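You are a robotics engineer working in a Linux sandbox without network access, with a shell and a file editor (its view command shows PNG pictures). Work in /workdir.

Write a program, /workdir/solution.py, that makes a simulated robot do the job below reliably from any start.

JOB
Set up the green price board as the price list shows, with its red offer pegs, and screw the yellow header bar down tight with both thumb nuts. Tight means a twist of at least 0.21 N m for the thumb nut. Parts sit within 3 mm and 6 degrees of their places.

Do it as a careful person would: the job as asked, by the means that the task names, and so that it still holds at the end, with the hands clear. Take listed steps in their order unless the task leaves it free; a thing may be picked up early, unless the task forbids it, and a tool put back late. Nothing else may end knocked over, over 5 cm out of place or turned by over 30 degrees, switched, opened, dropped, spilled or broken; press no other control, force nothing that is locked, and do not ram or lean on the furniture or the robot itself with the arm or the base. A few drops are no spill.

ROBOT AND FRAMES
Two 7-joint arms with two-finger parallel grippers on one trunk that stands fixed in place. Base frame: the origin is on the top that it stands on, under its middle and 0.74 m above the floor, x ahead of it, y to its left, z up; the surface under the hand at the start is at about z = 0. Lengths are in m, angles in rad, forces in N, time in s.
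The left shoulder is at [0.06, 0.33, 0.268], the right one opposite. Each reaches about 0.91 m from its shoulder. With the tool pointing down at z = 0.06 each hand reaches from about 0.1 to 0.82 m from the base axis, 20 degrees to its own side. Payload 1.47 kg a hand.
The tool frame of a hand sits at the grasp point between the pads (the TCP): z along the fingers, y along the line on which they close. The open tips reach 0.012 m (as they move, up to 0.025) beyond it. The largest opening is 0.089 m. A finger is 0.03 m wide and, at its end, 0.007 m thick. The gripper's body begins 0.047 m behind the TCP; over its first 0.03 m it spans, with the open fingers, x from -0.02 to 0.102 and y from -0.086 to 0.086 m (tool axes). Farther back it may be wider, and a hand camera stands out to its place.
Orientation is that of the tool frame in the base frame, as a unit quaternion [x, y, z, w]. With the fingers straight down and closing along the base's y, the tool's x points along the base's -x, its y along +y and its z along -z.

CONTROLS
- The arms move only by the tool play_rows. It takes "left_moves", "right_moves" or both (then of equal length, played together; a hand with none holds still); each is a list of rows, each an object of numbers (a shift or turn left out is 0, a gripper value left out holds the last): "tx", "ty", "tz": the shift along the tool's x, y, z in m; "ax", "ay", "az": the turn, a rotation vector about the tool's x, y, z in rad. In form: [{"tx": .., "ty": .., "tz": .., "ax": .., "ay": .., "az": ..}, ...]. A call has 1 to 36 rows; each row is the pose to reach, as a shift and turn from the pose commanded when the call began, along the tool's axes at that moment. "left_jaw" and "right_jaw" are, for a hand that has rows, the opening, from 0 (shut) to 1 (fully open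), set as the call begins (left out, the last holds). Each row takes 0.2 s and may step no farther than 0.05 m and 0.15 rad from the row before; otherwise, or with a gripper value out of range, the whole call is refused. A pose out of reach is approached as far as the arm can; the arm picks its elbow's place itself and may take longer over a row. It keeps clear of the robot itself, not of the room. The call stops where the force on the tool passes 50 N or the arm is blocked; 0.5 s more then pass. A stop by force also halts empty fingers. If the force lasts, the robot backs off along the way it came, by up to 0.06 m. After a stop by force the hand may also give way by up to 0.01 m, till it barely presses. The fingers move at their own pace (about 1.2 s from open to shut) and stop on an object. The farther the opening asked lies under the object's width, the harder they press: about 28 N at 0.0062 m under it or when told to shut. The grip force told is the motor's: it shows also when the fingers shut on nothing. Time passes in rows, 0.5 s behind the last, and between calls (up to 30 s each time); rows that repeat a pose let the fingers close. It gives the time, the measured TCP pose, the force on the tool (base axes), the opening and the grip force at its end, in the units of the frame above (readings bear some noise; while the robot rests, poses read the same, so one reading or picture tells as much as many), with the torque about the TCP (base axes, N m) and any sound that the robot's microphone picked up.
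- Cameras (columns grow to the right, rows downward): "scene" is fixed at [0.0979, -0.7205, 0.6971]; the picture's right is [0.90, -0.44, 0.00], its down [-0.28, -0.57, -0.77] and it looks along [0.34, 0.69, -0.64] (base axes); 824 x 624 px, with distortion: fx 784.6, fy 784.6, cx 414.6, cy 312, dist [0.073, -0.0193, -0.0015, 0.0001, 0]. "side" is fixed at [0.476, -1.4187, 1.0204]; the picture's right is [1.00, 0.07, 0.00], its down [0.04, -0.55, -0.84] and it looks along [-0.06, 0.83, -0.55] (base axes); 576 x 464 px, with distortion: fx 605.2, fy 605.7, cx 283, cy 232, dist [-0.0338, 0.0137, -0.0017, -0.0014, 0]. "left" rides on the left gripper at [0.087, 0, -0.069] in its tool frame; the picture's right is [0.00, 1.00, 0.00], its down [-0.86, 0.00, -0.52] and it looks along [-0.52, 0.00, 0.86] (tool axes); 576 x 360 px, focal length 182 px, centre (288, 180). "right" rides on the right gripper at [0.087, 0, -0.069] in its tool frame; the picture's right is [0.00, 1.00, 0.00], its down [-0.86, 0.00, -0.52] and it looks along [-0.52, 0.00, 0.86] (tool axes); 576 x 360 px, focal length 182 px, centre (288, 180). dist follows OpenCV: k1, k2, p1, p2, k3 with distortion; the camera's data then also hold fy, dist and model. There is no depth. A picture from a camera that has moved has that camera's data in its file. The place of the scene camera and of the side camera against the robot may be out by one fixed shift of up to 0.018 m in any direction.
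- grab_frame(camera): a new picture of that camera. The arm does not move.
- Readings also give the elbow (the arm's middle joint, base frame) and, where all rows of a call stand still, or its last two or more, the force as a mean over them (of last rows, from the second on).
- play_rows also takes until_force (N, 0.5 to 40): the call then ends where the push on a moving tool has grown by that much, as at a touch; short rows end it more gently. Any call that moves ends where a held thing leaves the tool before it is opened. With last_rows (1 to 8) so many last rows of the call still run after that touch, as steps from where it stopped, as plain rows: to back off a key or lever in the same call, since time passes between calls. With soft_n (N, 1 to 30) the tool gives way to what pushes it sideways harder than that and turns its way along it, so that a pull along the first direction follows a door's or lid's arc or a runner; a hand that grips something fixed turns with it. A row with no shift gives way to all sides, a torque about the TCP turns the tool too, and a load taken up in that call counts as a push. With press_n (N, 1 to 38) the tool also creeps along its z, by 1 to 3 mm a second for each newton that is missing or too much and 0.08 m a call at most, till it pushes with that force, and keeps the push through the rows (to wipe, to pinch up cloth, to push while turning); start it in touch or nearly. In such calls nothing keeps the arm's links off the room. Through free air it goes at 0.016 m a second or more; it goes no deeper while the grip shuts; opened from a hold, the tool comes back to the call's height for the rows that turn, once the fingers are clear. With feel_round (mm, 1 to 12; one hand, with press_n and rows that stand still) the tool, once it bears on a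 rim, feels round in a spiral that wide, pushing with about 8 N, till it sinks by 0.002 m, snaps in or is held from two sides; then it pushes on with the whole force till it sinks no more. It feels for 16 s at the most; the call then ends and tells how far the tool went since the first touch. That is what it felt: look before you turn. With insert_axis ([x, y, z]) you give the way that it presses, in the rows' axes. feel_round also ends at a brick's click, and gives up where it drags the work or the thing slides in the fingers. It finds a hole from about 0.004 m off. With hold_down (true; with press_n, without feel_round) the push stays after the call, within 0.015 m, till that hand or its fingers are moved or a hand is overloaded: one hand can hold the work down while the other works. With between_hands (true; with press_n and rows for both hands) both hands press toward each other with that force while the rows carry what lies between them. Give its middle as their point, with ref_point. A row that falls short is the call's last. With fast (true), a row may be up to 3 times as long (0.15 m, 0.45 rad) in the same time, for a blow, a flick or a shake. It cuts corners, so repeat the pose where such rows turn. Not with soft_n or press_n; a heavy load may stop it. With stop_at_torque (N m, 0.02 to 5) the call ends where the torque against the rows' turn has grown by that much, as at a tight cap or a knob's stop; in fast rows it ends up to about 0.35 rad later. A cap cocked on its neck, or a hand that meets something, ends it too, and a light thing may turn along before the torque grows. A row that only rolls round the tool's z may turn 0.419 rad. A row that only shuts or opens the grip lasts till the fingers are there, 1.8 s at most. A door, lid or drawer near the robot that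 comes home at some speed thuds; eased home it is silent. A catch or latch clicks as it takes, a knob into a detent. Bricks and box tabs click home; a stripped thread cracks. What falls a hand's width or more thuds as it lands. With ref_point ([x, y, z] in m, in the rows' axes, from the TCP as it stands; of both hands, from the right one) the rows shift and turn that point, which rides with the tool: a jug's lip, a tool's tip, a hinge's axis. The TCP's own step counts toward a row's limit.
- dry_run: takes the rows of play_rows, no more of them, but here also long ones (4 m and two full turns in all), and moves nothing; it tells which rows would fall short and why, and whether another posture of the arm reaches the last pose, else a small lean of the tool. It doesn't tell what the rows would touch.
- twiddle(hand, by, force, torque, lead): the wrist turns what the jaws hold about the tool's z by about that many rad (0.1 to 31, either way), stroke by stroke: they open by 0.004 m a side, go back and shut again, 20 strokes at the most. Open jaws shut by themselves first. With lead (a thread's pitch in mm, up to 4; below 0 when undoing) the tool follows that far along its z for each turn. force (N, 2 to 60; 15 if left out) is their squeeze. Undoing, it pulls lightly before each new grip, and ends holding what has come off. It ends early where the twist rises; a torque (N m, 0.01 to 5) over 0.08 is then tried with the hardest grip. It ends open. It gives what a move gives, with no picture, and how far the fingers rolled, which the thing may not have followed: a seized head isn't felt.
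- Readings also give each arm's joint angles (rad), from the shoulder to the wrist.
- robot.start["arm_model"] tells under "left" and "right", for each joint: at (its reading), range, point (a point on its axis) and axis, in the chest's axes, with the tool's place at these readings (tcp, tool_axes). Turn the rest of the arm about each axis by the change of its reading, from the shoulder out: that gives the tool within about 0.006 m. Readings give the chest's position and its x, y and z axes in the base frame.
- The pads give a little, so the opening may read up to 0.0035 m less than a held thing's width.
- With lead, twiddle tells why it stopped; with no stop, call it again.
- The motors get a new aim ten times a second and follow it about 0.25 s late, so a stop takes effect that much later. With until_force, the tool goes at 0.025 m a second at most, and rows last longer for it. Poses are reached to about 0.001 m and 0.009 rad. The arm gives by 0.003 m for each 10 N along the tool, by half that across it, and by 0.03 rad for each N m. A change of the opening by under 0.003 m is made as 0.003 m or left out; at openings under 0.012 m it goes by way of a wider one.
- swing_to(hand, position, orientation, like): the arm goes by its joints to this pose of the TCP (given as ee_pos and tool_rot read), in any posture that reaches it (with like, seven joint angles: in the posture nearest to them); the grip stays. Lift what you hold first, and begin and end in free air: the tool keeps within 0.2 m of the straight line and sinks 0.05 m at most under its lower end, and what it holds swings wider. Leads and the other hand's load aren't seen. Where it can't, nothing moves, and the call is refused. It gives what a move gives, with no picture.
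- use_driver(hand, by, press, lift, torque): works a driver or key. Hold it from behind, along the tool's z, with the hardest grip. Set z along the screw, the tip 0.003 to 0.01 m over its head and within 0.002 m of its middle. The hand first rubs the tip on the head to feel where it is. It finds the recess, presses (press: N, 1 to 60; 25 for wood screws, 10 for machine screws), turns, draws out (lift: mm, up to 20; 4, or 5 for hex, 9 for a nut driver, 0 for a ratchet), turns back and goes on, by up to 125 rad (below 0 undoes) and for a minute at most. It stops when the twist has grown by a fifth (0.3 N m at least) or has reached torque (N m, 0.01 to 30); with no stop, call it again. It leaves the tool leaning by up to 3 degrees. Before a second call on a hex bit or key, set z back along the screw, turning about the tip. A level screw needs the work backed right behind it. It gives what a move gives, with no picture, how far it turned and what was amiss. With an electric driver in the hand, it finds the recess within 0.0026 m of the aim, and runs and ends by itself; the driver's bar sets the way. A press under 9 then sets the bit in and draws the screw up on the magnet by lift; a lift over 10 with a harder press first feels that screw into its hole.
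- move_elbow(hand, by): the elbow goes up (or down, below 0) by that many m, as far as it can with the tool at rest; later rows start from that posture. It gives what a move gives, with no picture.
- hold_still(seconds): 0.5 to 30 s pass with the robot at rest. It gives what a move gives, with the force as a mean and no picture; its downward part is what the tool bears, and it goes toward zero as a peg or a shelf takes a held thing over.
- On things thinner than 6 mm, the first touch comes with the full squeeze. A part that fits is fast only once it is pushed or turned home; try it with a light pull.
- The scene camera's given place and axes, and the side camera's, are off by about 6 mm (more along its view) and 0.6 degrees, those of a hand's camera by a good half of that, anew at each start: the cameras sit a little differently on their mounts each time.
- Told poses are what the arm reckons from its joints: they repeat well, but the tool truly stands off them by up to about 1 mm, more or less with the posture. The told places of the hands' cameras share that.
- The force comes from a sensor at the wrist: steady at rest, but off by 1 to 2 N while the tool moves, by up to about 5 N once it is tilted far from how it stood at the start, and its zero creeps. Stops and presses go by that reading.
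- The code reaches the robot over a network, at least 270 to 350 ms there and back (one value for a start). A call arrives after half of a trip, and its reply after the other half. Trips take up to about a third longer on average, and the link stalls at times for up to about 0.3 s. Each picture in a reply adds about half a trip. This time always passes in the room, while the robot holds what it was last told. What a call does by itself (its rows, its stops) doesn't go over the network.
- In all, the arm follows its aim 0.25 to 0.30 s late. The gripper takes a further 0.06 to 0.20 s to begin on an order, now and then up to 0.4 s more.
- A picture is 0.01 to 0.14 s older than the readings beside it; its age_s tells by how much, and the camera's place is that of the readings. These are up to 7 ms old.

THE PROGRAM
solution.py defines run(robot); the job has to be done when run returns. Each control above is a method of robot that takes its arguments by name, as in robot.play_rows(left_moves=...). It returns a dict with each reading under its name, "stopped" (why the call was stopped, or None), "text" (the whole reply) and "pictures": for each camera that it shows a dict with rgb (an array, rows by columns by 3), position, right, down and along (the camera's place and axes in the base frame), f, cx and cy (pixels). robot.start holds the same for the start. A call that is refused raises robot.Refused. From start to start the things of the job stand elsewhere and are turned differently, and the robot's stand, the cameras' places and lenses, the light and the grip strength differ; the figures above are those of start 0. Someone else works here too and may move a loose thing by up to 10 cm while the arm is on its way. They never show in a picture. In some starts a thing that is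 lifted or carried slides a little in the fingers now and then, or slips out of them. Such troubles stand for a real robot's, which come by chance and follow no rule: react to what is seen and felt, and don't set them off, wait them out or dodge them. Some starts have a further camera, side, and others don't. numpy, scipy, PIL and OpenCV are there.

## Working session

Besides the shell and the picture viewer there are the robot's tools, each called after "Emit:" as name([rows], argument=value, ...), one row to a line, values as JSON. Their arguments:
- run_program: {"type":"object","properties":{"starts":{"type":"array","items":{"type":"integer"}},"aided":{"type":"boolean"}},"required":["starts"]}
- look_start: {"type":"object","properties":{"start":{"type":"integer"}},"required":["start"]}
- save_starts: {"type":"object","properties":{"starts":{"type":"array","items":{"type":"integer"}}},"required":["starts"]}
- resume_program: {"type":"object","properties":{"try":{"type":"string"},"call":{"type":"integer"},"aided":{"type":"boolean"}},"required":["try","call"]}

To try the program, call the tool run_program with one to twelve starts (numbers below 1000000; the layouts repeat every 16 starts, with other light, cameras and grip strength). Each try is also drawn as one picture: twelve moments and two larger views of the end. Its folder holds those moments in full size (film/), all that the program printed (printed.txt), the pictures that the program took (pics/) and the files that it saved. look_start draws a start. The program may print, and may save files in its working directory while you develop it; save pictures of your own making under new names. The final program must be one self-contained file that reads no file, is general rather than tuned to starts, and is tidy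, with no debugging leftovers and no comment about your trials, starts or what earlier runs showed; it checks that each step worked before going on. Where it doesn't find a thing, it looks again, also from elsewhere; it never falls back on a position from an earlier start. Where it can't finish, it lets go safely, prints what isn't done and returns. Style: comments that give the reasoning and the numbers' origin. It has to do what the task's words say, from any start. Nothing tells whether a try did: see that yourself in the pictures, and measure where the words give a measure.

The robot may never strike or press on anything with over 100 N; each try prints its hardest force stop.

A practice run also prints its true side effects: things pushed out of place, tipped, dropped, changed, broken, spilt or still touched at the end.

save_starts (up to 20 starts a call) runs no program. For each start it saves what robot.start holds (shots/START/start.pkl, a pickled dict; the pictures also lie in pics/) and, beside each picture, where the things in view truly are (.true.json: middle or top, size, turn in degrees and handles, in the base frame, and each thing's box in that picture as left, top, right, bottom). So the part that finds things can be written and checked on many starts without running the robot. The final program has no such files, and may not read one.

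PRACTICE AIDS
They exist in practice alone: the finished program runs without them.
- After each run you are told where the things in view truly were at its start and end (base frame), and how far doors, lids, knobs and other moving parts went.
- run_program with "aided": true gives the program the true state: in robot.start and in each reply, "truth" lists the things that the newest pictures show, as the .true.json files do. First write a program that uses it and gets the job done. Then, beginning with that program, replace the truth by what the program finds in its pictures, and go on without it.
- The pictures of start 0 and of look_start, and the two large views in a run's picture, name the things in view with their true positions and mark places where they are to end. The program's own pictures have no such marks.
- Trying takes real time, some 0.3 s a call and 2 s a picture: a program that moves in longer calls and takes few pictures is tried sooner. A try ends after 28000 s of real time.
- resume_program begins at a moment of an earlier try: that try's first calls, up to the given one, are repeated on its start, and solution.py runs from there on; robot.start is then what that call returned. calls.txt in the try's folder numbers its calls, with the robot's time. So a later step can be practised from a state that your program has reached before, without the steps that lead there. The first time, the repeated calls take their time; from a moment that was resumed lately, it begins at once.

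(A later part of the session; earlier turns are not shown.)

Emit:
run_program(starts=[90,91,92,93,94,95,96,98,99,103,104,105])

```text
start 90: the program ran to its end; ended at 1502 s after 684 calls; force stops 0; side effects: none; picture: runs/043_start90/film.png
truly, at the start (base frame, m): price board middle [0.346, -0.056, 0.023], turned -93.0 degrees; pine name block middle [0.339, -0.222, 0.016], turned -77.0 degrees; number one block middle [0.399, 0.161, 0.016], turned -92.0 degrees; number two block middle [0.19, 0.118, 0.016], turned -116.0 degrees; number zero block middle [0.465, 0.08, 0.016], turned -77.0 degrees; offer peg middle [0.612, -0.304, 0.012], turned 4.0 degrees; softener name block middle [0.403, -0.255, 0.016], turned -112.0 degrees; number one block middle [0.334, 0.087, 0.016], turned -100.0 degrees; number seven block middle [0.149, -0.034, 0.016], turned -109.0 degrees; number five block middle [0.472, 0.138, 0.016], turned -80.0 degrees; drink mix name block middle [0.252, -0.265, 0.016], turned -83.0 degrees; number three block middle [0.343, 0.232, 0.016], turned -94.0 degrees; number four block middle [0.397, 0.099, 0.016], turned -106.0 degrees; number nine block middle [0.251, 0.182, 0.016], turned -79.0 degrees; offer peg middle [0.337, -0.288, 0.012], turned 169.0 degrees; header bar middle [0.241, -0.401, 0.006], turned -163.0 degrees
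truly, at the end (base frame, m): price board middle [0.346, -0.056, 0.023], turned -93.0 degrees; pine name block middle [0.37, 0.005, 0.027], turned -92.0 degrees; number one block middle [0.368, -0.045, 0.027], turned -92.0 degrees; number two block middle [0.367, -0.076, 0.027], turned -92.0 degrees; number zero block middle [0.365, -0.107, 0.027], turned -92.0 degrees; offer peg middle [0.26, -0.135, 0.023], turned -2.0 degrees; softener name block middle [0.318, 0.007, 0.027], turned -92.0 degrees; number one block middle [0.316, -0.043, 0.027], turned -92.0 degrees; number seven block middle [0.315, -0.074, 0.027], turned -92.0 degrees; number five block middle [0.313, -0.105, 0.027], turned -92.0 degrees; drink mix name block middle [0.267, 0.009, 0.027], turned -92.0 degrees; number three block middle [0.264, -0.041, 0.027], turned -92.0 degrees; number four block middle [0.263, -0.072, 0.027], turned -91.0 degrees; number nine block middle [0.262, -0.103, 0.027], turned -92.0 degrees; offer peg middle [0.364, -0.14, 0.023], turned 136.0 degrees; header bar middle [0.433, -0.059, 0.024], turned -92.0 degrees
Trouble: the fingers did not close on the peg.
A thumb nut is tightened to 0.35 N m.
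A thumb nut is tightened to 0.34 N m.
The board is set up and both nuts are tight.

start 91: the program ran to its end; ended at 2269 s after 989 calls; force stops 0; side effects: none; picture: runs/043_start91/film.png
truly, at the start (base frame, m): price board middle [0.314, 0.12, 0.023], turned 79.0 degrees; pine name block middle [0.271, -0.075, 0.016], turned -102.0 degrees; number one block middle [0.336, 0.349, 0.016], turned -97.0 degrees; number two block middle [0.153, 0.368, 0.016], turned -109.0 degrees; number zero block middle [0.407, 0.288, 0.016], turned -96.0 degrees; offer peg middle [0.11, -0.189, 0.012], turned -165.0 degrees; softener name block middle [0.352, -0.098, 0.016], turned -95.0 degrees; number one block middle [0.303, 0.277, 0.016], turned -101.0 degrees; number seven block middle [0.181, 0.284, 0.016], turned -82.0 degrees; number five block middle [0.396, 0.34, 0.016], turned -105.0 degrees; drink mix name block middle [0.187, -0.064, 0.016], turned -112.0 degrees; number three block middle [0.232, 0.413, 0.016], turned -128.0 degrees; number four block middle [0.354, 0.287, 0.016], turned -86.0 degrees; number nine block middle [0.247, 0.269, 0.016], turned -99.0 degrees; offer peg middle [0.496, -0.109, 0.012], turned 135.0 degrees; header bar middle [0.549, -0.181, 0.006], turned -176.0 degrees
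truly, at the end (base frame, m): price board middle [0.311, 0.12, 0.023], turned 80.0 degrees; pine name block middle [0.279, 0.062, 0.027], turned 80.0 degrees; number one block middle [0.287, 0.112, 0.027], turned 80.0 degrees; number two block middle [0.292, 0.142, 0.027], turned 81.0 degrees; number zero block middle [0.298, 0.173, 0.027], turned 80.0 degrees; offer peg middle [0.406, 0.189, 0.023], turned 103.0 degrees; softener name block middle [0.33, 0.054, 0.027], turned 80.0 degrees; number one block middle [0.339, 0.103, 0.027], turned 80.0 degrees; number seven block middle [0.344, 0.134, 0.027], turned 81.0 degrees; number five block middle [0.349, 0.164, 0.027], turned 81.0 degrees; drink mix name block middle [0.382, 0.045, 0.027], turned 80.0 degrees; number three block middle [0.39, 0.095, 0.027], turned 79.0 degrees; number four block middle [0.395, 0.125, 0.027], turned 81.0 degrees; number nine block middle [0.4, 0.156, 0.027], turned 80.0 degrees; offer peg middle [0.303, 0.205, 0.023], turned -54.0 degrees; header bar middle [0.225, 0.134, 0.024], turned 80.0 degrees
Trouble: the drink mix slipped out of the fingers.
Trouble: the peg slipped out of the fingers.
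Trouble: the peg does not go into its place.
Trouble: the bar slipped out of the fingers.
A thumb nut is tightened to 0.29 N m.
A thumb nut is tightened to 0.30 N m.
The board is set up and both nuts are tight.

start 92: the program ran to its end; ended at 1491 s after 675 calls; force stops 0; side effects: none; picture: runs/043_start92/film.png
truly, at the start (base frame, m): price board middle [0.35, 0.02, 0.023], turned 93.0 degrees; pine name block middle [0.313, -0.151, 0.016], turned -79.0 degrees; number one block middle [0.422, 0.233, 0.016], turned -79.0 degrees; number two block middle [0.185, 0.219, 0.016], turned -94.0 degrees; number zero block middle [0.46, 0.186, 0.016], turned -100.0 degrees; offer peg middle [0.116, -0.163, 0.012], turned -165.0 degrees; softener name block middle [0.452, -0.153, 0.016], turned -71.0 degrees; number one block middle [0.344, 0.192, 0.016], turned -80.0 degrees; number seven block middle [0.211, 0.158, 0.016], turned -100.0 degrees; number five block middle [0.477, 0.269, 0.016], turned -78.0 degrees; drink mix name block middle [0.241, -0.143, 0.016], turned -99.0 degrees; number three block middle [0.275, 0.293, 0.016], turned -98.0 degrees; number four block middle [0.407, 0.155, 0.016], turned -96.0 degrees; number nine block middle [0.24, 0.226, 0.016], turned -91.0 degrees; offer peg middle [0.177, -0.267, 0.012], turned -34.0 degrees; header bar middle [0.6, -0.295, 0.006], turned -177.0 degrees
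truly, at the end (base frame, m): price board middle [0.35, 0.019, 0.023], turned 93.0 degrees; pine name block middle [0.332, -0.044, 0.027], turned 93.0 degrees; number one block middle [0.329, 0.006, 0.027], turned 92.0 degrees; number two block middle [0.327, 0.037, 0.027], turned 93.0 degrees; number zero block middle [0.325, 0.068, 0.027], turned 95.0 degrees; offer peg middle [0.324, 0.101, 0.023], turned 63.0 degrees; softener name block middle [0.384, -0.041, 0.027], turned 93.0 degrees; number one block middle [0.381, 0.009, 0.027], turned 92.0 degrees; number seven block middle [0.379, 0.04, 0.027], turned 95.0 degrees; number five block middle [0.377, 0.071, 0.027], turned 95.0 degrees; drink mix name block middle [0.436, -0.038, 0.027], turned 93.0 degrees; number three block middle [0.433, 0.012, 0.027], turned 92.0 degrees; number four block middle [0.431, 0.043, 0.027], turned 94.0 degrees; number nine block middle [0.429, 0.074, 0.027], turned 93.0 degrees; offer peg middle [0.427, 0.107, 0.023], turned 74.0 degrees; header bar middle [0.264, 0.015, 0.024], turned 93.0 degrees
A thumb nut is tightened to 0.32 N m.
A thumb nut is tightened to 0.32 N m.
The board is set up and both nuts are tight.

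start 93: the program ran to its end; ended at 1597 s after 697 calls; force stops 0; side effects: none; picture: runs/043_start93/film.png
truly, at the start (base frame, m): price board middle [0.351, 0.173, 0.023], turned -6.0 degrees; pine name block middle [0.335, 0.008, 0.016], turned -69.0 degrees; number one block middle [0.394, 0.401, 0.016], turned -80.0 degrees; number two block middle [0.167, 0.332, 0.016], turned -103.0 degrees; number zero block middle [0.475, 0.341, 0.016], turned -92.0 degrees; offer peg middle [0.287, -0.101, 0.012], turned -9.0 degrees; softener name block middle [0.421, -0.02, 0.016], turned -102.0 degrees; number one block middle [0.348, 0.325, 0.016], turned -73.0 degrees; number seven block middle [0.283, 0.332, 0.016], turned -83.0 degrees; number five block middle [0.456, 0.426, 0.016], turned -94.0 degrees; drink mix name block middle [0.181, 0.067, 0.016], turned -63.0 degrees; number three block middle [0.274, 0.446, 0.016], turned -122.0 degrees; number four block middle [0.409, 0.324, 0.016], turned -80.0 degrees; number nine block middle [0.241, 0.378, 0.016], turned -87.0 degrees; offer peg middle [0.086, -0.042, 0.012], turned -27.0 degrees; header bar middle [0.486, -0.065, 0.006], turned -90.0 degrees
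truly, at the end (base frame, m): price board middle [0.351, 0.173, 0.023], turned -6.0 degrees; pine name block middle [0.292, 0.201, 0.027], turned -6.0 degrees; number one block middle [0.342, 0.196, 0.027], turned -5.0 degrees; number two block middle [0.373, 0.193, 0.027], turned -6.0 degrees; number zero block middle [0.404, 0.189, 0.027], turned -6.0 degrees; offer peg middle [0.437, 0.186, 0.023], turned 46.0 degrees; softener name block middle [0.287, 0.149, 0.027], turned -7.0 degrees; number one block middle [0.336, 0.144, 0.027], turned -5.0 degrees; number seven block middle [0.367, 0.141, 0.027], turned -6.0 degrees; number five block middle [0.398, 0.137, 0.027], turned -6.0 degrees; drink mix name block middle [0.281, 0.097, 0.027], turned -6.0 degrees; number three block middle [0.331, 0.092, 0.027], turned -6.0 degrees; number four block middle [0.362, 0.089, 0.027], turned -6.0 degrees; number nine block middle [0.393, 0.086, 0.027], turned -6.0 degrees; offer peg middle [0.425, 0.083, 0.023], turned 12.0 degrees; header bar middle [0.36, 0.26, 0.024], turned -6.0 degrees
A thumb nut is tightened to 0.35 N m.
A thumb nut is tightened to 0.30 N m.
The board is set up and both nuts are tight.

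start 94: the program ran to its end; ended at 1253 s after 582 calls; force stops 0; side effects: none; picture: runs/043_start94/film.png
truly, at the start (base frame, m): price board middle [0.391, -0.005, 0.023], turned -93.0 degrees; pine name block middle [0.338, -0.161, 0.016], turned -101.0 degrees; number one block middle [0.424, 0.24, 0.016], turned -96.0 degrees; number two block middle [0.255, 0.347, 0.016], turned -53.0 degrees; number zero block middle [0.461, 0.187, 0.016], turned -61.0 degrees; offer peg middle [0.227, -0.151, 0.012], turned 163.0 degrees; softener name block middle [0.404, -0.204, 0.016], turned -98.0 degrees; number one block middle [0.409, 0.131, 0.016], turned -100.0 degrees; number seven block middle [0.311, 0.182, 0.016], turned -112.0 degrees; number five block middle [0.484, 0.286, 0.016], turned -72.0 degrees; drink mix name block middle [0.159, -0.057, 0.016], turned -84.0 degrees; number three block middle [0.331, 0.338, 0.016], turned -96.0 degrees; number four block middle [0.366, 0.179, 0.016], turned -103.0 degrees; number nine block middle [0.197, 0.11, 0.016], turned -92.0 degrees; offer peg middle [0.105, -0.076, 0.012], turned -146.0 degrees; header bar middle [0.475, -0.247, 0.006], turned -99.0 degrees
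truly, at the end (base frame, m): price board middle [0.39, -0.006, 0.023], turned -93.0 degrees; pine name block middle [0.416, 0.055, 0.027], turned -93.0 degrees; number one block middle [0.413, 0.006, 0.027], turned -93.0 degrees; number two block middle [0.411, -0.026, 0.027], turned -93.0 degrees; number zero block middle [0.41, -0.057, 0.027], turned -93.0 degrees; offer peg middle [0.408, -0.089, 0.023], turned 130.0 degrees; softener name block middle [0.364, 0.058, 0.027], turned -93.0 degrees; number one block middle [0.361, 0.008, 0.027], turned -93.0 degrees; number seven block middle [0.359, -0.023, 0.027], turned -93.0 degrees; number five block middle [0.358, -0.054, 0.027], turned -93.0 degrees; drink mix name block middle [0.312, 0.061, 0.027], turned -93.0 degrees; number three block middle [0.309, 0.01, 0.027], turned -93.0 degrees; number four block middle [0.307, -0.021, 0.027], turned -93.0 degrees; number nine block middle [0.305, -0.051, 0.027], turned -93.0 degrees; offer peg middle [0.304, -0.084, 0.023], turned -149.0 degrees; header bar middle [0.478, -0.011, 0.024], turned -93.0 degrees
A thumb nut is tightened to 0.33 N m.
A thumb nut is tightened to 0.32 N m.
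The board is set up and both nuts are tight.

start 95: the program ran to its end; ended at 1593 s after 716 calls; force stops 0; side effects: none; picture: runs/043_start95/film.png
truly, at the start (base frame, m): price board middle [0.379, 0.025, 0.023], turned -170.0 degrees; pine name block middle [0.347, -0.147, 0.016], turned -80.0 degrees; number one block middle [0.424, 0.245, 0.016], turned -80.0 degrees; number two block middle [0.18, 0.215, 0.016], turned -93.0 degrees; number zero block middle [0.493, 0.19, 0.016], turned -103.0 degrees; offer peg middle [0.352, -0.233, 0.012], turned 84.0 degrees; softener name block middle [0.424, -0.15, 0.016], turned -115.0 degrees; number one block middle [0.324, 0.183, 0.016], turned -87.0 degrees; number seven block middle [0.157, 0.118, 0.016], turned -102.0 degrees; number five block middle [0.502, 0.242, 0.016], turned -89.0 degrees; drink mix name block middle [0.177, -0.061, 0.016], turned -83.0 degrees; number three block middle [0.343, 0.336, 0.016], turned -109.0 degrees; number four block middle [0.442, 0.186, 0.016], turned -113.0 degrees; number nine block middle [0.274, 0.27, 0.016], turned -115.0 degrees; offer peg middle [0.559, -0.307, 0.012], turned 171.0 degrees; header bar middle [0.484, -0.242, 0.006], turned -92.0 degrees
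truly, at the end (base frame, m): price board middle [0.38, 0.025, 0.023], turned -170.0 degrees; pine name block middle [0.445, 0.014, 0.027], turned -170.0 degrees; number one block middle [0.387, 0.057, 0.027], turned -170.0 degrees; number two block middle [0.365, 0.0, 0.027], turned -170.0 degrees; number zero block middle [0.334, -0.005, 0.027], turned -170.0 degrees; offer peg middle [0.301, -0.011, 0.023], turned -26.0 degrees; softener name block middle [0.435, 0.065, 0.027], turned -170.0 degrees; number one block middle [0.395, 0.006, 0.027], turned -170.0 degrees; number seven block middle [0.356, 0.052, 0.027], turned -171.0 degrees; number five block middle [0.325, 0.046, 0.027], turned -170.0 degrees; drink mix name block middle [0.427, 0.117, 0.027], turned -171.0 degrees; number three block middle [0.378, 0.108, 0.027], turned -170.0 degrees; number four block middle [0.347, 0.103, 0.027], turned -170.0 degrees; number nine block middle [0.316, 0.097, 0.027], turned -171.0 degrees; offer peg middle [0.284, 0.092, 0.023], turned 0.0 degrees; header bar middle [0.395, -0.06, 0.024], turned -170.0 degrees
Trouble: the fingers did not close on the pine.
A thumb nut is tightened to 0.27 N m.
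A thumb nut is tightened to 0.30 N m.
The board is set up and both nuts are tight.

start 96: the program ran to its end; ended at 1629 s after 711 calls; force stops 0; side effects: none; picture: runs/043_start96/film.png
truly, at the start (base frame, m): price board middle [0.387, 0.028, 0.023], turned 83.0 degrees; pine name block middle [0.317, -0.145, 0.016], turned -85.0 degrees; number one block middle [0.382, 0.246, 0.016], turned -82.0 degrees; number two block middle [0.274, 0.319, 0.016], turned -66.0 degrees; number zero block middle [0.489, 0.173, 0.016], turned -80.0 degrees; offer peg middle [0.666, -0.252, 0.012], turned -72.0 degrees; softener name block middle [0.405, -0.197, 0.016], turned -96.0 degrees; number one block middle [0.232, 0.096, 0.016], turned -74.0 degrees; number seven block middle [0.173, 0.043, 0.016], turned -89.0 degrees; number five block middle [0.48, 0.272, 0.016], turned -77.0 degrees; drink mix name block middle [0.177, -0.025, 0.016], turned -119.0 degrees; number three block middle [0.327, 0.339, 0.016], turned -61.0 degrees; number four block middle [0.382, 0.196, 0.016], turned -62.0 degrees; number nine block middle [0.177, 0.23, 0.016], turned -103.0 degrees; offer peg middle [0.353, -0.216, 0.012], turned -132.0 degrees; header bar middle [0.473, -0.203, 0.006], turned -97.0 degrees
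truly, at the end (base frame, m): price board middle [0.387, 0.027, 0.023], turned 83.0 degrees; pine name block middle [0.358, -0.031, 0.027], turned 82.0 degrees; number one block middle [0.416, 0.012, 0.027], turned 83.0 degrees; number two block middle [0.368, 0.048, 0.027], turned 83.0 degrees; number zero block middle [0.372, 0.08, 0.027], turned 84.0 degrees; offer peg middle [0.479, 0.099, 0.023], turned 71.0 degrees; softener name block middle [0.41, -0.038, 0.027], turned 83.0 degrees; number one block middle [0.364, 0.018, 0.027], turned 83.0 degrees; number seven block middle [0.42, 0.043, 0.027], turned 82.0 degrees; number five block middle [0.423, 0.073, 0.027], turned 84.0 degrees; drink mix name block middle [0.461, -0.045, 0.027], turned 83.0 degrees; number three block middle [0.467, 0.005, 0.027], turned 82.0 degrees; number four block middle [0.471, 0.036, 0.027], turned 83.0 degrees; number nine block middle [0.475, 0.067, 0.027], turned 83.0 degrees; offer peg middle [0.376, 0.113, 0.023], turned 10.0 degrees; header bar middle [0.302, 0.039, 0.024], turned 83.0 degrees
Trouble: the fingers did not close on the 7.
Trouble: the fingers do not fit round the peg.
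A thumb nut is tightened to 0.32 N m.
A thumb nut is tightened to 0.33 N m.
The board is set up and both nuts are tight.

start 98: the program ran to its end; ended at 1501 s after 696 calls; force stops 0; side effects: none; picture: runs/043_start98/film.png
truly, at the start (base frame, m): price board middle [0.402, 0.013, 0.023], turned -171.0 degrees; pine name block middle [0.328, -0.175, 0.016], turned -87.0 degrees; number one block middle [0.424, 0.258, 0.016], turned -72.0 degrees; number two block middle [0.162, 0.218, 0.016], turned -99.0 degrees; number zero block middle [0.454, 0.172, 0.016], turned -99.0 degrees; offer peg middle [0.241, -0.005, 0.012], turned 75.0 degrees; softener name block middle [0.42, -0.168, 0.016], turned -126.0 degrees; number one block middle [0.251, 0.114, 0.016], turned -81.0 degrees; number seven block middle [0.221, 0.055, 0.016], turned -119.0 degrees; number five block middle [0.501, 0.237, 0.016], turned -97.0 degrees; drink mix name block middle [0.2, -0.072, 0.016], turned -51.0 degrees; number three block middle [0.335, 0.356, 0.016], turned -78.0 degrees; number four block middle [0.326, 0.178, 0.016], turned -96.0 degrees; number nine block middle [0.281, 0.239, 0.016], turned -114.0 degrees; offer peg middle [0.303, -0.261, 0.012], turned -156.0 degrees; header bar middle [0.616, -0.277, 0.006], turned -8.0 degrees
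truly, at the end (base frame, m): price board middle [0.402, 0.014, 0.023], turned -171.0 degrees; pine name block middle [0.467, 0.002, 0.027], turned -171.0 degrees; number one block middle [0.417, -0.006, 0.027], turned -171.0 degrees; number two block middle [0.387, -0.011, 0.027], turned -171.0 degrees; number zero block middle [0.356, -0.016, 0.027], turned -172.0 degrees; offer peg middle [0.323, -0.021, 0.023], turned -156.0 degrees; softener name block middle [0.458, 0.053, 0.027], turned -171.0 degrees; number one block middle [0.409, 0.045, 0.027], turned -171.0 degrees; number seven block middle [0.378, 0.041, 0.027], turned -171.0 degrees; number five block middle [0.348, 0.036, 0.027], turned -171.0 degrees; drink mix name block middle [0.45, 0.104, 0.027], turned -171.0 degrees; number three block middle [0.401, 0.096, 0.027], turned -171.0 degrees; number four block middle [0.37, 0.091, 0.027], turned -171.0 degrees; number nine block middle [0.339, 0.087, 0.027], turned -171.0 degrees; offer peg middle [0.307, 0.082, 0.023], turned 3.0 degrees; header bar middle [0.416, -0.072, 0.024], turned -171.0 degrees
A thumb nut is tightened to 0.33 N m.
A thumb nut is tightened to 0.31 N m.
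The board is set up and both nuts are tight.

start 99: the program ran to its end; ended at 1712 s after 775 calls; force stops 0; side effects: none; picture: runs/043_start99/film.png
truly, at the start (base frame, m): price board middle [0.256, 0.015, 0.023], turned -78.0 degrees; pine name block middle [0.338, -0.153, 0.016], turned -74.0 degrees; number one block middle [0.403, 0.258, 0.016], turned -56.0 degrees; number two block middle [0.123, 0.233, 0.016], turned -47.0 degrees; number zero block middle [0.456, 0.116, 0.016], turned -100.0 degrees; offer peg middle [0.239, -0.258, 0.012], turned -106.0 degrees; softener name block middle [0.427, -0.129, 0.016], turned -95.0 degrees; number one block middle [0.334, 0.167, 0.016], turned -81.0 degrees; number seven block middle [0.215, 0.165, 0.016], turned -87.0 degrees; number five block middle [0.483, 0.164, 0.016], turned -87.0 degrees; drink mix name block middle [0.199, -0.164, 0.016], turned -108.0 degrees; number three block middle [0.46, 0.217, 0.016], turned -79.0 degrees; number four block middle [0.424, 0.164, 0.016], turned -109.0 degrees; number nine block middle [0.249, 0.277, 0.016], turned -112.0 degrees; offer peg middle [0.412, -0.199, 0.012], turned 13.0 degrees; header bar middle [0.484, -0.199, 0.006], turned -90.0 degrees
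truly, at the end (base frame, m): price board middle [0.256, 0.014, 0.023], turned -79.0 degrees; pine name block middle [0.265, 0.079, 0.027], turned -79.0 degrees; number one block middle [0.275, 0.03, 0.027], turned -79.0 degrees; number two block middle [0.281, -0.001, 0.027], turned -79.0 degrees; number zero block middle [0.287, -0.031, 0.027], turned -77.0 degrees; offer peg middle [0.192, -0.084, 0.023], turned 145.0 degrees; softener name block middle [0.214, 0.069, 0.027], turned -79.0 degrees; number one block middle [0.224, 0.02, 0.027], turned -78.0 degrees; number seven block middle [0.23, -0.01, 0.027], turned -80.0 degrees; number five block middle [0.236, -0.041, 0.027], turned -78.0 degrees; drink mix name block middle [0.163, 0.059, 0.027], turned -79.0 degrees; number three block middle [0.173, 0.01, 0.027], turned -80.0 degrees; number four block middle [0.179, -0.02, 0.027], turned -79.0 degrees; number nine block middle [0.185, -0.051, 0.027], turned -78.0 degrees; offer peg middle [0.294, -0.064, 0.023], turned -66.0 degrees; header bar middle [0.342, 0.031, 0.024], turned -79.0 degrees
Trouble: the pine slipped out of the fingers.
Trouble: the left arm did not get through.
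Trouble: the 1 slipped out of the fingers.
A thumb nut is tightened to 0.34 N m.
A thumb nut is tightened to 0.31 N m.
The board is set up and both nuts are tight.

start 103: the program ran to its end; ended at 1557 s after 685 calls; force stops 0; side effects: none; picture: runs/043_start103/film.png
truly, at the start (base frame, m): price board middle [0.398, -0.088, 0.023], turned -85.0 degrees; pine name block middle [0.324, -0.254, 0.016], turned -83.0 degrees; number one block middle [0.418, 0.136, 0.016], turned -95.0 degrees; number two block middle [0.146, 0.184, 0.016], turned -87.0 degrees; number zero block middle [0.474, 0.09, 0.016], turned -88.0 degrees; offer peg middle [0.236, -0.138, 0.012], turned -38.0 degrees; softener name block middle [0.462, -0.252, 0.016], turned -97.0 degrees; number one block middle [0.318, 0.094, 0.016], turned -82.0 degrees; number seven block middle [0.221, 0.065, 0.016], turned -124.0 degrees; number five block middle [0.469, 0.138, 0.016], turned -95.0 degrees; drink mix name block middle [0.251, -0.266, 0.016], turned -58.0 degrees; number three block middle [0.314, 0.228, 0.016], turned -104.0 degrees; number four block middle [0.371, 0.064, 0.016], turned -101.0 degrees; number nine block middle [0.178, 0.121, 0.016], turned -56.0 degrees; offer peg middle [0.327, -0.325, 0.012], turned 61.0 degrees; header bar middle [0.536, -0.402, 0.006], turned 11.0 degrees
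truly, at the end (base frame, m): price board middle [0.398, -0.087, 0.023], turned -85.0 degrees; pine name block middle [0.415, -0.024, 0.027], turned -85.0 degrees; number one block middle [0.419, -0.074, 0.027], turned -85.0 degrees; number two block middle [0.421, -0.105, 0.027], turned -85.0 degrees; number zero block middle [0.424, -0.136, 0.027], turned -85.0 degrees; offer peg middle [0.323, -0.177, 0.023], turned -64.0 degrees; softener name block middle [0.363, -0.028, 0.027], turned -86.0 degrees; number one block middle [0.367, -0.078, 0.027], turned -85.0 degrees; number seven block middle [0.37, -0.109, 0.027], turned -85.0 degrees; number five block middle [0.372, -0.14, 0.027], turned -85.0 degrees; drink mix name block middle [0.312, -0.032, 0.027], turned -85.0 degrees; number three block middle [0.316, -0.082, 0.027], turned -85.0 degrees; number four block middle [0.318, -0.113, 0.027], turned -85.0 degrees; number nine block middle [0.32, -0.144, 0.027], turned -85.0 degrees; offer peg middle [0.427, -0.169, 0.023], turned 34.0 degrees; header bar middle [0.485, -0.08, 0.024], turned -86.0 degrees
A thumb nut is tightened to 0.32 N m.
A thumb nut is tightened to 0.39 N m.
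The board is set up and both nuts are tight.

start 104: the program ran to its end; ended at 1967 s after 912 calls; force stops 0; side effects: none; picture: runs/043_start104/film.png
truly, at the start (base frame, m): price board middle [0.286, 0.022, 0.023], turned 5.0 degrees; pine name block middle [0.304, -0.154, 0.016], turned -95.0 degrees; number one block middle [0.349, 0.234, 0.016], turned -80.0 degrees; number two block middle [0.314, 0.354, 0.016], turned -58.0 degrees; number zero block middle [0.404, 0.174, 0.016], turned -98.0 degrees; offer peg middle [0.068, -0.082, 0.012], turned -153.0 degrees; softener name block middle [0.437, -0.063, 0.016], turned -84.0 degrees; number one block middle [0.296, 0.199, 0.016], turned -88.0 degrees; number seven block middle [0.13, 0.045, 0.016], turned -101.0 degrees; number five block middle [0.408, 0.262, 0.016], turned -100.0 degrees; drink mix name block middle [0.218, -0.165, 0.016], turned -56.0 degrees; number three block middle [0.22, 0.185, 0.016], turned -73.0 degrees; number four block middle [0.354, 0.18, 0.016], turned -94.0 degrees; number nine block middle [0.136, 0.131, 0.016], turned -73.0 degrees; offer peg middle [0.353, -0.217, 0.012], turned -98.0 degrees; header bar middle [0.432, -0.242, 0.006], turned -84.0 degrees
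truly, at the end (base frame, m): price board middle [0.286, 0.022, 0.023], turned 5.0 degrees; pine name block middle [0.223, 0.037, 0.027], turned 5.0 degrees; number one block middle [0.278, -0.01, 0.027], turned 6.0 degrees; number two block middle [0.304, 0.046, 0.027], turned 5.0 degrees; number zero block middle [0.334, 0.048, 0.027], turned 6.0 degrees; offer peg middle [0.377, -0.052, 0.023], turned 33.0 degrees; softener name block middle [0.227, -0.014, 0.027], turned 6.0 degrees; number one block middle [0.272, 0.042, 0.027], turned 4.0 degrees; number seven block middle [0.309, -0.007, 0.027], turned 5.0 degrees; number five block middle [0.339, -0.004, 0.027], turned 5.0 degrees; drink mix name block middle [0.232, -0.066, 0.027], turned 5.0 degrees; number three block middle [0.282, -0.061, 0.027], turned 6.0 degrees; number four block middle [0.313, -0.058, 0.027], turned 6.0 degrees; number nine block middle [0.344, -0.055, 0.027], turned 5.0 degrees; offer peg middle [0.367, 0.051, 0.023], turned -123.0 degrees; header bar middle [0.278, 0.107, 0.024], turned 5.0 degrees
Trouble: there is no way to the 9.
Trouble: the fingers did not close on the softener.
Trouble: the fingers did not close on the softener.
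Trouble: the peg is not in the hand as it should be.
Trouble: neither hand gets to the place of the 1.
Trouble: neither hand gets to the place of the 1.
Trouble: neither hand gets to the place of the 1.
Trouble: neither hand gets to the place of the 1.
Trouble: neither hand gets to the place of the 1.
Trouble: neither hand gets to the place of the 1.
Trouble: neither hand gets to the place of the 1.
Trouble: neither hand gets to the place of the 1.
Trouble: neither hand gets to the place of the 1.
Trouble: neither hand gets to the place of the 1.
Trouble: neither hand gets to the place of the 1.
Trouble: neither hand gets to the place of the 1.
Not done: 1, nut, nut

start 105: the program ran to its end; ended at 432 s after 243 calls; force stops 0; side effects: none; picture: runs/043_start105/film.png
truly, at the start (base frame, m): price board middle [0.286, 0.13, 0.023], turned -79.0 degrees; pine name block middle [0.323, -0.064, 0.016], turned -80.0 degrees; number one block middle [0.482, 0.22, 0.016], turned -95.0 degrees; number two block middle [0.194, 0.417, 0.016], turned -104.0 degrees; number zero block middle [0.48, 0.292, 0.016], turned -85.0 degrees; offer peg middle [0.377, -0.167, 0.012], turned -85.0 degrees; softener name block middle [0.379, -0.062, 0.016], turned -84.0 degrees; number one block middle [0.321, 0.278, 0.016], turned -85.0 degrees; number seven block middle [0.255, 0.289, 0.016], turned -124.0 degrees; number five block middle [0.489, 0.386, 0.016], turned -54.0 degrees; drink mix name block middle [0.218, -0.047, 0.016], turned -89.0 degrees; number three block middle [0.349, 0.426, 0.016], turned -88.0 degrees; number four block middle [0.411, 0.304, 0.016], turned -83.0 degrees; number nine block middle [0.17, 0.284, 0.016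], turned -111.0 degrees; offer peg middle [0.453, 0.125, 0.012], turned -65.0 degrees; header bar middle [0.501, 0.068, 0.006], turned 91.0 degrees
truly, at the end (base frame, m): price board middle [0.286, 0.13, 0.023], turned -79.0 degrees; pine name block middle [0.323, -0.064, 0.016], turned -80.0 degrees; number one block middle [0.482, 0.22, 0.016], turned -95.0 degrees; number two block middle [0.194, 0.417, 0.016], turned -104.0 degrees; number zero block middle [0.48, 0.292, 0.016], turned -85.0 degrees; offer peg middle [0.377, -0.167, 0.012], turned -85.0 degrees; softener name block middle [0.379, -0.062, 0.016], turned -84.0 degrees; number one block middle [0.254, 0.136, 0.027], turned -79.0 degrees; number seven block middle [0.255, 0.289, 0.016], turned -124.0 degrees; number five block middle [0.489, 0.386, 0.016], turned -54.0 degrees; drink mix name block middle [0.194, 0.176, 0.027], turned -79.0 degrees; number three block middle [0.203, 0.126, 0.027], turned -78.0 degrees; number four block middle [0.209, 0.096, 0.027], turned -79.0 degrees; number nine block middle [0.17, 0.284, 0.016], turned -111.0 degrees; offer peg middle [0.453, 0.125, 0.012], turned -65.0 degrees; header bar middle [0.501, 0.068, 0.006], turned 91.0 degrees
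Trouble: the right arm did not get through.
Trouble: the right arm did not get through.
Trouble: the right arm did not get through.
Trouble: the right arm did not get through.
Trouble: the right arm did not get through.
Trouble: the right arm did not get through.
Trouble: the right arm did not get through.
Trouble: the right arm did not get through.
Trouble: the right arm did not get through.
Trouble: the right arm did not get through.
Trouble: the right arm did not get through.
Trouble: the right arm did not get through.
Trouble: the right arm did not get through.
Trouble: the right arm did not get through.
Trouble: the right arm did not get through.
Trouble: the right arm did not get through.
Trouble: the right arm did not get through.
Trouble: the right arm did not get through.
Trouble: the right arm did not get through.
Not done: pine, 1, 2, 0, softener, 7, 5, 9, peg, peg, bar, nut, nut
```

View /workdir/runs/043_start105/film.png

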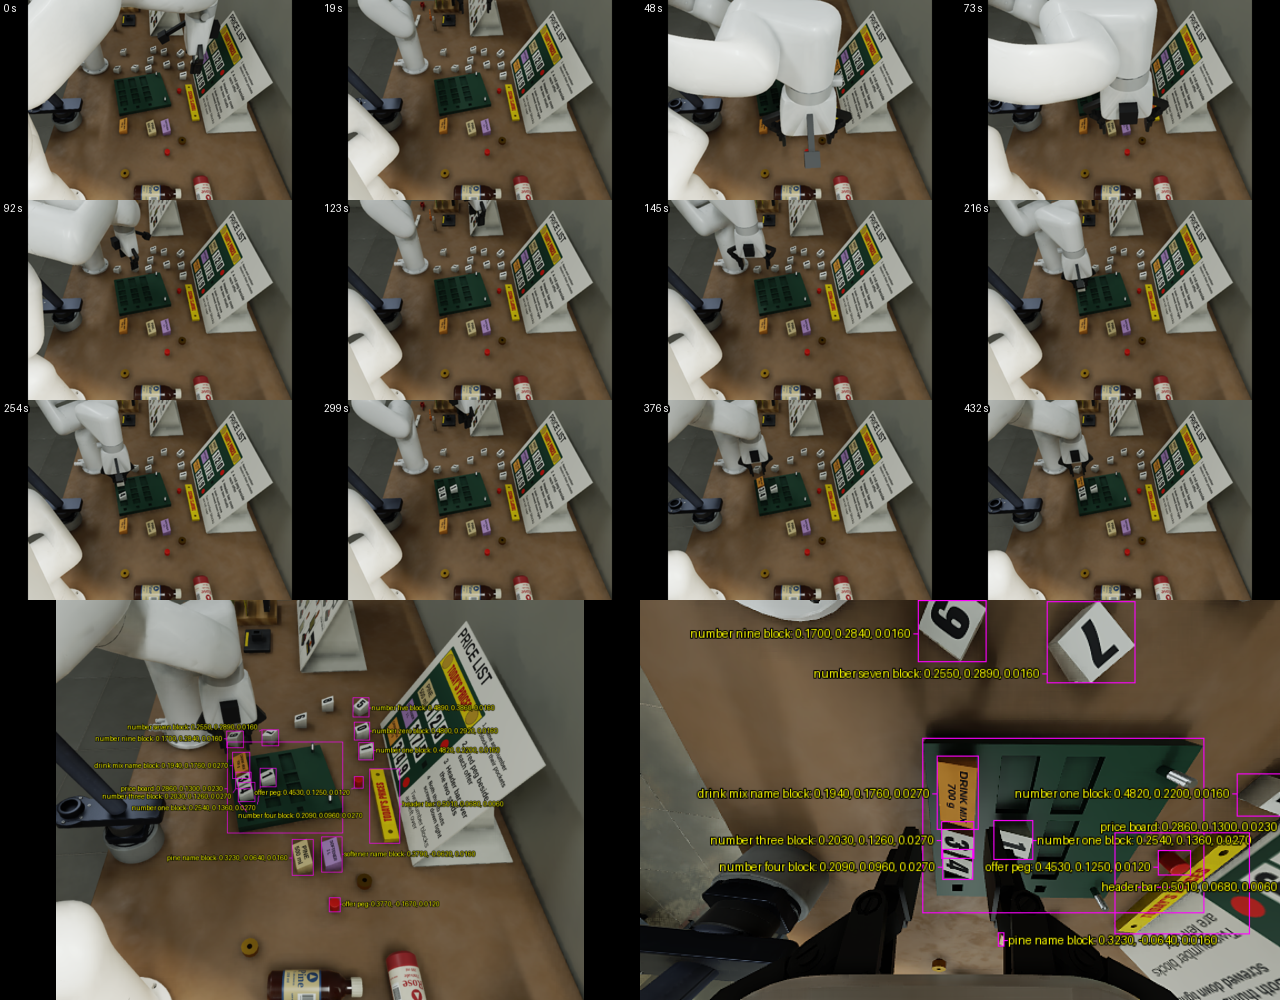

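```bash
cd /workdir; tail -75 runs/043_start105/calls.txt | awk '{printf "%s %s %s %s %s %s| ", $1,$2,$4,$5,$6,$7}'; echo; ls runs/043_start105/pics | grep png | tail -8; sed -n 960,1150p solution.py; sed -n 1176,1200p solution.py; sed -n 1290,1370p solution.py
```

```text
169 344.0 dry_run   | 170 345.5 play_rows   | 171 346.9 play_rows   | 172 348.2 play_rows   | 173 348.6 dry_run   | 174 350.1 play_rows   | 175 352.2 play_rows   | 176 353.4 play_rows   | 177 353.9 dry_run   | 178 355.3 play_rows   | 179 357.1 play_rows   | 180 358.3 play_rows   | 181 358.8 dry_run   | 182 360.2 play_rows   | 183 361.6 play_rows   | 184 362.9 play_rows   | 185 363.3 dry_run   | 186 364.7 play_rows   | 187 366.1 play_rows   | 188 367.4 play_rows   | 189 367.8 dry_run   | 190 369.2 play_rows   | 191 370.7 play_rows   | 192 371.9 play_rows   | 193 372.4 dry_run   | 194 373.9 play_rows   | 195 375.6 play_rows   | 196 376.9 play_rows   | 197 377.3 dry_run   | 198 378.9 play_rows   | 199 380.4 play_rows   | 200 381.6 play_rows   | 201 382.1 dry_run   | 202 383.7 play_rows   | 203 385.2 play_rows   | 204 386.4 play_rows   | 205 386.9 dry_run   | 206 388.5 play_rows   | 207 389.9 play_rows   | 208 391.1 play_rows   | 209 391.6 dry_run   | 210 393.2 play_rows   | 211 394.6 play_rows   | 212 395.8 play_rows   | 213 396.3 dry_run   | 214 397.8 play_rows   | 215 399.2 play_rows   | 216 400.5 play_rows   | 217 400.9 dry_run   | 218 402.5 play_rows   | 219 403.9 play_rows   | 220 405.2 play_rows   | 221 405.7 dry_run   | 222 407.2 play_rows   | 223 408.7 play_rows   | 224 409.9 play_rows   | 225 410.4 dry_run   | 226 412.0 play_rows   | 227 413.4 play_rows   | 228 414.7 play_rows   | 229 415.1 dry_run   | 230 416.6 play_rows   | 231 418.1 play_rows   | 232 419.3 play_rows   | 233 419.8 dry_run   |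 234 421.3 play_rows   | 235 422.7 play_rows   | 236 423.9 play_rows   | 237 424.4 dry_run   | 238 426.1 play_rows   | 239 427.5 play_rows   | 240 428.7 play_rows   | 241 429.2 dry_run   | 242 430.7 play_rows   | 243 432.2 play_rows   | 
119_left.png
131_left.png
141_left.png
153_left.png
161_left.png
170_left.png
183_right.png
195_right.png
                               for view, mask in zip(views, masks)), key=lambda match: match[0])
    return found.support > 0.55 and miss < 3 * MM and score > 0.6 and (label == thing.label or score < 0.88)


# --------------------------------------------------------------------------------------
# The arms
# --------------------------------------------------------------------------------------

class Arm:
    """One arm: its kinematics, the room that it takes up, and its moves."""

    def __init__(self, robot, side):
        self.robot, self.side, self.reading = robot, side, robot.start
        model = robot.start["arm_model"][side]
        chest = from_axes(robot.start["chest position"], robot.start["chest axes"])
        self.zero, self.limits = np.array(model["at"]), np.array(model["range"])
        self.points = place(chest, model["point"])
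        self.axes = unit(np.array(model["axis"]) @ chest[:3, :3].T)
        self.tool = chest @ from_axes(model["tcp"], model["tool_axes"])
        self.base = self.points[0, :2]
        self.sign = np.sign(self.base[1])
        self.aim = self.measured()
        self.resting = self.joints()  # its posture while the other arm works
        self.held = None              # the part between its fingers, in the tool's frame
        self.least_opening = 0.0      # below this, the fingers have lost that part
        self.trail = []               # the ways that it has come since it last rested
        camera = robot.start["pictures"][side]
        self.mount = inv(self.aim) @ from_axes(camera["position"], [camera[way] for way in ("right", "down", "along")])

    def read(self, name):
        return self.reading[f"{self.side}_{name}"]

    def measured(self):
        return frame(self.read("ee_pos"), Rotation.from_quat(self.read("tool_rot")).as_rotvec())

    def joints(self):
        return np.array(self.read("joint angles"))

    def forward(self, angles):
        """Tool poses, joint points and joint axes for rows of joint angles."""
        moved = np.tile(np.eye(4), (len(angles), 1, 1))
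        points, axes = [], []
        for point, axis, angle in zip(self.points, self.axes, (angles - self.zero).T):
            points.append(moved[:, :3, :3] @ point + moved[:, :3, 3])
            axes.append(moved[:, :3, :3] @ axis)
            joint = np.tile(np.eye(4), (len(angles), 1, 1))
            joint[:, :3, :3] = Rotation.from_rotvec(angle[:, None] * axis).as_matrix()
            joint[:, :3, 3] = point - joint[:, :3, :3] @ point
            moved = moved @ joint
        return moved @ self.tool, np.stack(points, 1), np.stack(axes, 1)

    def roll_sense(self):
        """1 if a roll about the tool's z winds the last joint up, else -1."""
        return np.sign(self.axes[6] @ self.tool[:3, 2])

    def bearing(self, poses):
        offset = poses[..., :2, 3] - self.base
        return np.arctan2(offset[..., 1], offset[..., 0])

    def inverse(self, poses, overbend=0.0):
        """Joint angles with the elbow right above the arm's line, and their room to the limits."""
        angles = np.tile([0.0, 0.1, 0.0, 2.1, 0.0, 1.0, 0.0], (len(poses), 1))
        angles[:, 0] = self.axes[0, 2] * wrap(self.bearing(poses)
                                              - self.bearing(self.forward(angles[:1])[0]))
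        tools, _, axes = self.forward(angles)
        roll = np.arctan2(-poses[:, 0, 1], poses[:, 1, 1]) - np.arctan2(-tools[:, 0, 1], tools[:, 1, 1])
        angles[:, 6] = np.sign(axes[:, 6, 2]) * roll
        free = [0, 1, 3, 4, 5, 6]
        for _ in range(25):
            tools, points, axes = self.forward(angles)
            turn = turn_of(poses[:, :3, :3] @ tools[:, :3, :3].transpose(0, 2, 1))
            error = np.hstack([poses[:, :3, 3] - tools[:, :3, 3], 0.3 * turn])
            if length(error).max() < 0.5 * MM:
                break
            rates = np.concatenate([np.cross(axes, tools[:, None, :3, 3] - points), 0.3 * axes], 2)[:, free]
            step = np.linalg.solve(rates @ rates.transpose(0, 2, 1) + 1e-4 * np.eye(6),
                                   rates @ error[..., None])[..., 0]
            angles[:, free] += step / np.maximum(1, np.abs(step).max(1, keepdims=True) / 0.4)
        angles[:, 6] = wrap(angles[:, 6])
        spare = np.minimum(angles - self.limits[:, 0], self.limits[:, 1] - angles)
        spare[:, 3] += overbend
        # Near the end of its last joint the arm swings its elbow aside, so that one keeps more.
        spare[:, 6] -= 0.15
        # With the hand in line with the forearm, the wrist may flip over into a cramped posture.
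        spare[:, 5] = np.minimum(spare[:, 5], angles[:, 5] - 0.2)
        return angles, np.where(length(error) < MM, spare.min(1), -1.0)

    def balls(self, angles):
        """Balls (centres, radii) round the upper arm, forearm, wrist and gripper body.

        The motor housings stand out to one side of the shoulder and the elbow; both sides
        are covered, since the two arms are not built as mirror images.
        """
        tools, points, axes = self.forward(angles)
        shoulder, elbow, wrist, flange = points[:, 0], points[:, 3], points[:, 4], points[:, 6]
        down = tools[:, :3, 2]
        centres = [shoulder + side * 0.07 * axes[:, 1] for side in (-1, 1)]
        centres += [shoulder + t * (elbow - shoulder) for t in (0.35, 0.65)]
        centres += [elbow + side * 0.06 * axes[:, 3] for side in (-1, 1)]
        centres += [elbow + t * (wrist - elbow) for t in (0.25, 0.5, 0.75)]
        centres += [wrist + side * 0.04 * axes[:, 5] for side in (-1, 1)]
        centres += [flange + reach * down for reach in (-0.097, -0.05, 0.0, 0.04)]
        radii = [0.055] * 2 + [0.07] * 2 + [0.055] * 2 + [0.075, 0.06, 0.05] + [0.048] * 2 + [0.05] * 4
        return np.stack(centres, 1), np.array(radii)

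    def sweep(self, start, roll, goal):
        """Poses from start to goal, round the arm's own column, turning the way the wrist can.

        roll is the last joint's angle at the start.
        """
        ends = []
        for pose in (start, goal):
            yaw = yaw_of(pose)
            ends.append([length(pose[:2, 3] - self.base), self.bearing(pose), pose[2, 3], yaw,
                         *turn_of(inv(tool_pose(0, 0, 0, yaw)) @ pose)])
        first, change = np.array(ends[0]), np.diff(ends, axis=0)[0]
        angles, _ = self.inverse(goal[None])
        rough = change[1] + np.sign(self.forward(angles)[2][0, 6, 2]) * (angles[0, 6] - roll)
        change[3] = rough + wrap(change[3] - rough)
        way = length([change[0], change[1] * max(ends[0][0], ends[1][0]), change[2]])
        count = int(max(way / 0.035, (abs(change[3]) + length(change[4:])) / 0.14)) + 1
        poses = []
        for t in np.arange(1, count + 1) / count:
            radius, bearing, z, yaw, *lean = first + t * change
            x, y = self.base + radius * np.array([np.cos(bearing), np.sin(bearing)])
            poses.append(tool_pose(x, y, z, yaw) @ frame(turn=lean))
        return np.array(poses)

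    def rows(self, poses):
        steps = inv(self.aim) @ poses
        turns = turn_of(steps)
        # Past half a turn a rotation vector flips, and the robot would go the other way round.
        for before, turn in zip(turns, turns[1:]):
            if length(turn - before) > np.pi:
                turn -= 2 * np.pi * unit(turn)
        return [dict(zip(("tx", "ty", "tz", "ax", "ay", "az"), map(float, row)))
                for row in np.hstack([steps[:, :3, 3], turns])]

    def play(self, rows, goal, opening=None, **options):
        """Play rows that end at goal, and keep track of the pose that is then commanded."""
        if opening is not None:
            options[f"{self.side}_jaw"] = min(1.0, opening / FULL_OPENING)
        self.reading = self.robot.play_rows(**{f"{self.side}_moves": rows}, **options)
        # The tool goes in steps of about 1 mm and 0.009 rad, so a smaller miss is half chance;
        # a larger one means that the commanded pose itself is no longer the goal.
        miss = inv(goal) @ self.measured()
        shift, turn = miss[:3, 3], turn_of(miss)
        self.aim = goal @ frame(np.where(np.abs(shift) > MM, shift, shift / 2),
                                np.where(np.abs(turn) > 0.009, turn, turn / 2))
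        if self.held and (self.read("opening") < self.least_opening or "left the tool" in str(self.reading["stopped"])):
            fallen, self.held = self.held.carried(self.measured()), None
            raise Slipped(fallen)
        return length(shift) < 4 * MM and length(turn) < 0.04

    def follow(self, poses, **options):
        """Go through the poses and settle; False where the tool was stopped or fell short."""
        poses = np.concatenate([poses, poses[-1:]])
        for part in np.array_split(poses, -(-len(poses) // 20)):
            if not self.play(self.rows(part), part[-1], **options) or self.reading["stopped"]:
                return False
        return True

    def move(self, goal, step=0.02, **options):
        return self.follow(line(self.aim, goal, step), **options)

    def stay(self, rows=1, **options):
        return self.play([{"tx": 0.0}] * rows, self.aim, **options)

    def roll(self, angle, step=0.4, **options):
        """Turn about the tool's own z; rows that do nothing else may be 0.419 rad long."""
        count = int(abs(angle) / step) + 1
        for part in np.array_split(np.full(count, angle / count), -(-count // 36)):
            rows = [{"az": float(turn)} for turn in part.cumsum()]
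            self.play(rows, self.aim @ flat(0, 0, 0, part.sum()), **options)
            if self.reading["stopped"]:
                return False
        return True

    def set_opening(self, opening):
        self.stay(opening=opening)
        return self.read("opening")

    def take_up(self, thing):
        """Note that the shut fingers hold a part, whose pose is given in the tool's frame."""
        self.held, self.least_opening = thing, self.read("opening") - 6 * MM

    def look(self):
        picture = self.robot.grab_frame(camera=self.side)["pictures"][self.side]
        return View(picture, self.measured(), self.read("opening"), self.mount)

    def can_follow(self, poses):
                                               orientation=Rotation.from_matrix(goal[:3, :3]).as_quat().tolist())
        self.aim = self.measured()


# --------------------------------------------------------------------------------------
# What stands where, and which moves keep clear of it
# --------------------------------------------------------------------------------------

# The trunk's post, its plate and its mast, each as the two ends of an axis and a radius.
TRUNK = [((0, 0, 0), (0, 0, 0.06), 0.045), ((-0.09, 0, 0.105), (0.05, 0, 0.105), 0.03),
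         ((0, 0, 0.11), (-0.13, 0, 0.7), 0.03)]


def distance_to_rod(a, b, radius, points):
    a, b = np.array(a), np.array(b)
    along = np.clip((points - a) @ (b - a) / ((b - a) @ (b - a)), 0, 1)
    return length(points - a - along[..., None] * (b - a)) - radius


class Room:
    """The price list, the board, the parts, and a map of how high anything else may stand."""

    CELL = 0.012

    def __init__(self, arms):
                and not any(new.overlaps(other) for other in self.loose)]
            # What was learnt from nearer by, or about a fallen part from all round, is kept.
            if same and (not old.stands()
                         or old.seen_from < 0.8 * distance and gap(old.pose, same[0].pose)[0] < 8 * MM):
                found = [new for new in found if new not in same]
            elif same and same[0].label == old.label:
                old.pose, old.seen_from = same[0].pose, distance
                found.remove(same[0])
            elif same:
                self.loose.remove(old)
            elif distance < 0.22 and not self.confirm([view], old):
                self.lose([old])
        self.loose += found

    def lose(self, things):
        self.loose = [thing for thing in self.loose if thing not in things]
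        self.lost += things

    def room_at(self, points):
        """How far the table is bare round points on it."""
        rooms = [self.lookup(ndimage.distance_transform_edt(self.bare) * self.CELL, points),
                 distance_to(sheet_box(self.sheet), points) - 0.05]
        return np.min(rooms + [distance_to(box, points) for box in self.boxes() + self.bumps], 0)

    def free_spots(self):
        """Places on the table with 4.5 cm of nothing round them, those between the arms first."""
        spots = self.voxels[self.bare, 0] * (1, 1, 0)
        spots = spots[self.room_at(spots) > 0.045]
        while len(spots):
            best = spots[length(spots - (0.33, 0, 0)).argmin()]
            yield best
            spots = spots[length(spots - best) > 0.1]

    def boxes(self, ignore=None):
        return [self.board_box()] + [thing.box() for thing in self.parts() if thing is not ignore]

    def clearance(self, points, boxes=(), radii=0.0):
        """How far points, or balls, keep off the robot's stand, the table, the list, the wall and some boxes."""
        rooms = [distance_to_rod(*rod, points) for rod in self.rods] + [points[..., 2] - MM]
        if self.sheet is not None:
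            rooms += [distance_to(sheet_box(self.sheet), points) - 2 * MM,
                      self.sheet[0, 3] + WALL_BEHIND_LIST - points[..., 0]]
        low = points[points[..., 2] < 0.1]
        return min([(np.min(rooms, 0) - radii).min()] + [distance_to(box, low).min(initial=1) - MM for box in boxes])

    def judge(self, arm, poses, opening, held=None, ignore=None):
        """Room to spare (below 0: not to be done) and the share of the hand that may meet clutter."""
        # Both margins are the robot's own affair, and it is asked before each move. By swinging its
        # elbow aside it comes as near to its column as if the elbow bent 0.16 rad farther.
        overbend, apart = (0.16, -0.005) if self.tight else (0.0, 0.03)
        angles, spare = arm.inverse(poses, overbend)
        if spare.min() < 0.02:
            return -1.0, 1.0
        points = hand_points(opening)
        if held is not None:
            points = np.vstack([points, place(held.pose, held.shape.points[::4])])
        hand = points @ poses[:, :3, :3].transpose(0, 2, 1) + poses[:, None, :3, 3]
        balls, radii = arm.balls(angles)
        other = self.other(arm)
        far, far_radii = other.balls(other.resting[None])
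        between = (length(balls[:, :, None] - far) - radii[:, None] - far_radii).min() - apart
        # The first six balls are the shoulder, the upper arm and the elbow.
        spots = np.concatenate([hand, balls[:, 6:]], 1)
        sizes = np.r_[np.zeros(len(points)), radii[6:]]
        room = self.clearance(spots, () if self.board is None else self.boxes(ignore), sizes)
        crowded = self.height_at(spots) > spots[..., 2] - sizes
        return min(room, between), crowded.mean(1).max()

    def routes(self, arm, goal):
        """Ways to a goal, the shorter first: straight, or by way of higher and freer poses."""
        def stops(pose):
            x, y = arm.base + 0.3 * unit(pose[:2, 3] - arm.base)
            return [[]] + [[lifted(pose, z - pose[2, 3])] for z in (0.17, 0.25, 0.34) if z > pose[2, 3] + 0.02] \
                + [[tool_pose(x, y, z, yaw_of(pose))] for z in (0.2, 0.34)]

        ways = [[arm.aim] + first + last + [goal] for first in stops(arm.aim) for last in stops(goal)]
        for way in sorted(ways, key=lambda poses: sum(gap(a, b)[0] + 0.01 for a, b in zip(poses, poses[1:]))):
            rolls = np.r_[arm.joints()[6], arm.inverse(np.array(way[1:]))[0][:, 6]]
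            yield np.vstack([arm.sweep(a, roll, b) for a, roll, b in zip(way, rolls, way[1:])])

    def clear_routes(self, arm, goal, opening):
```

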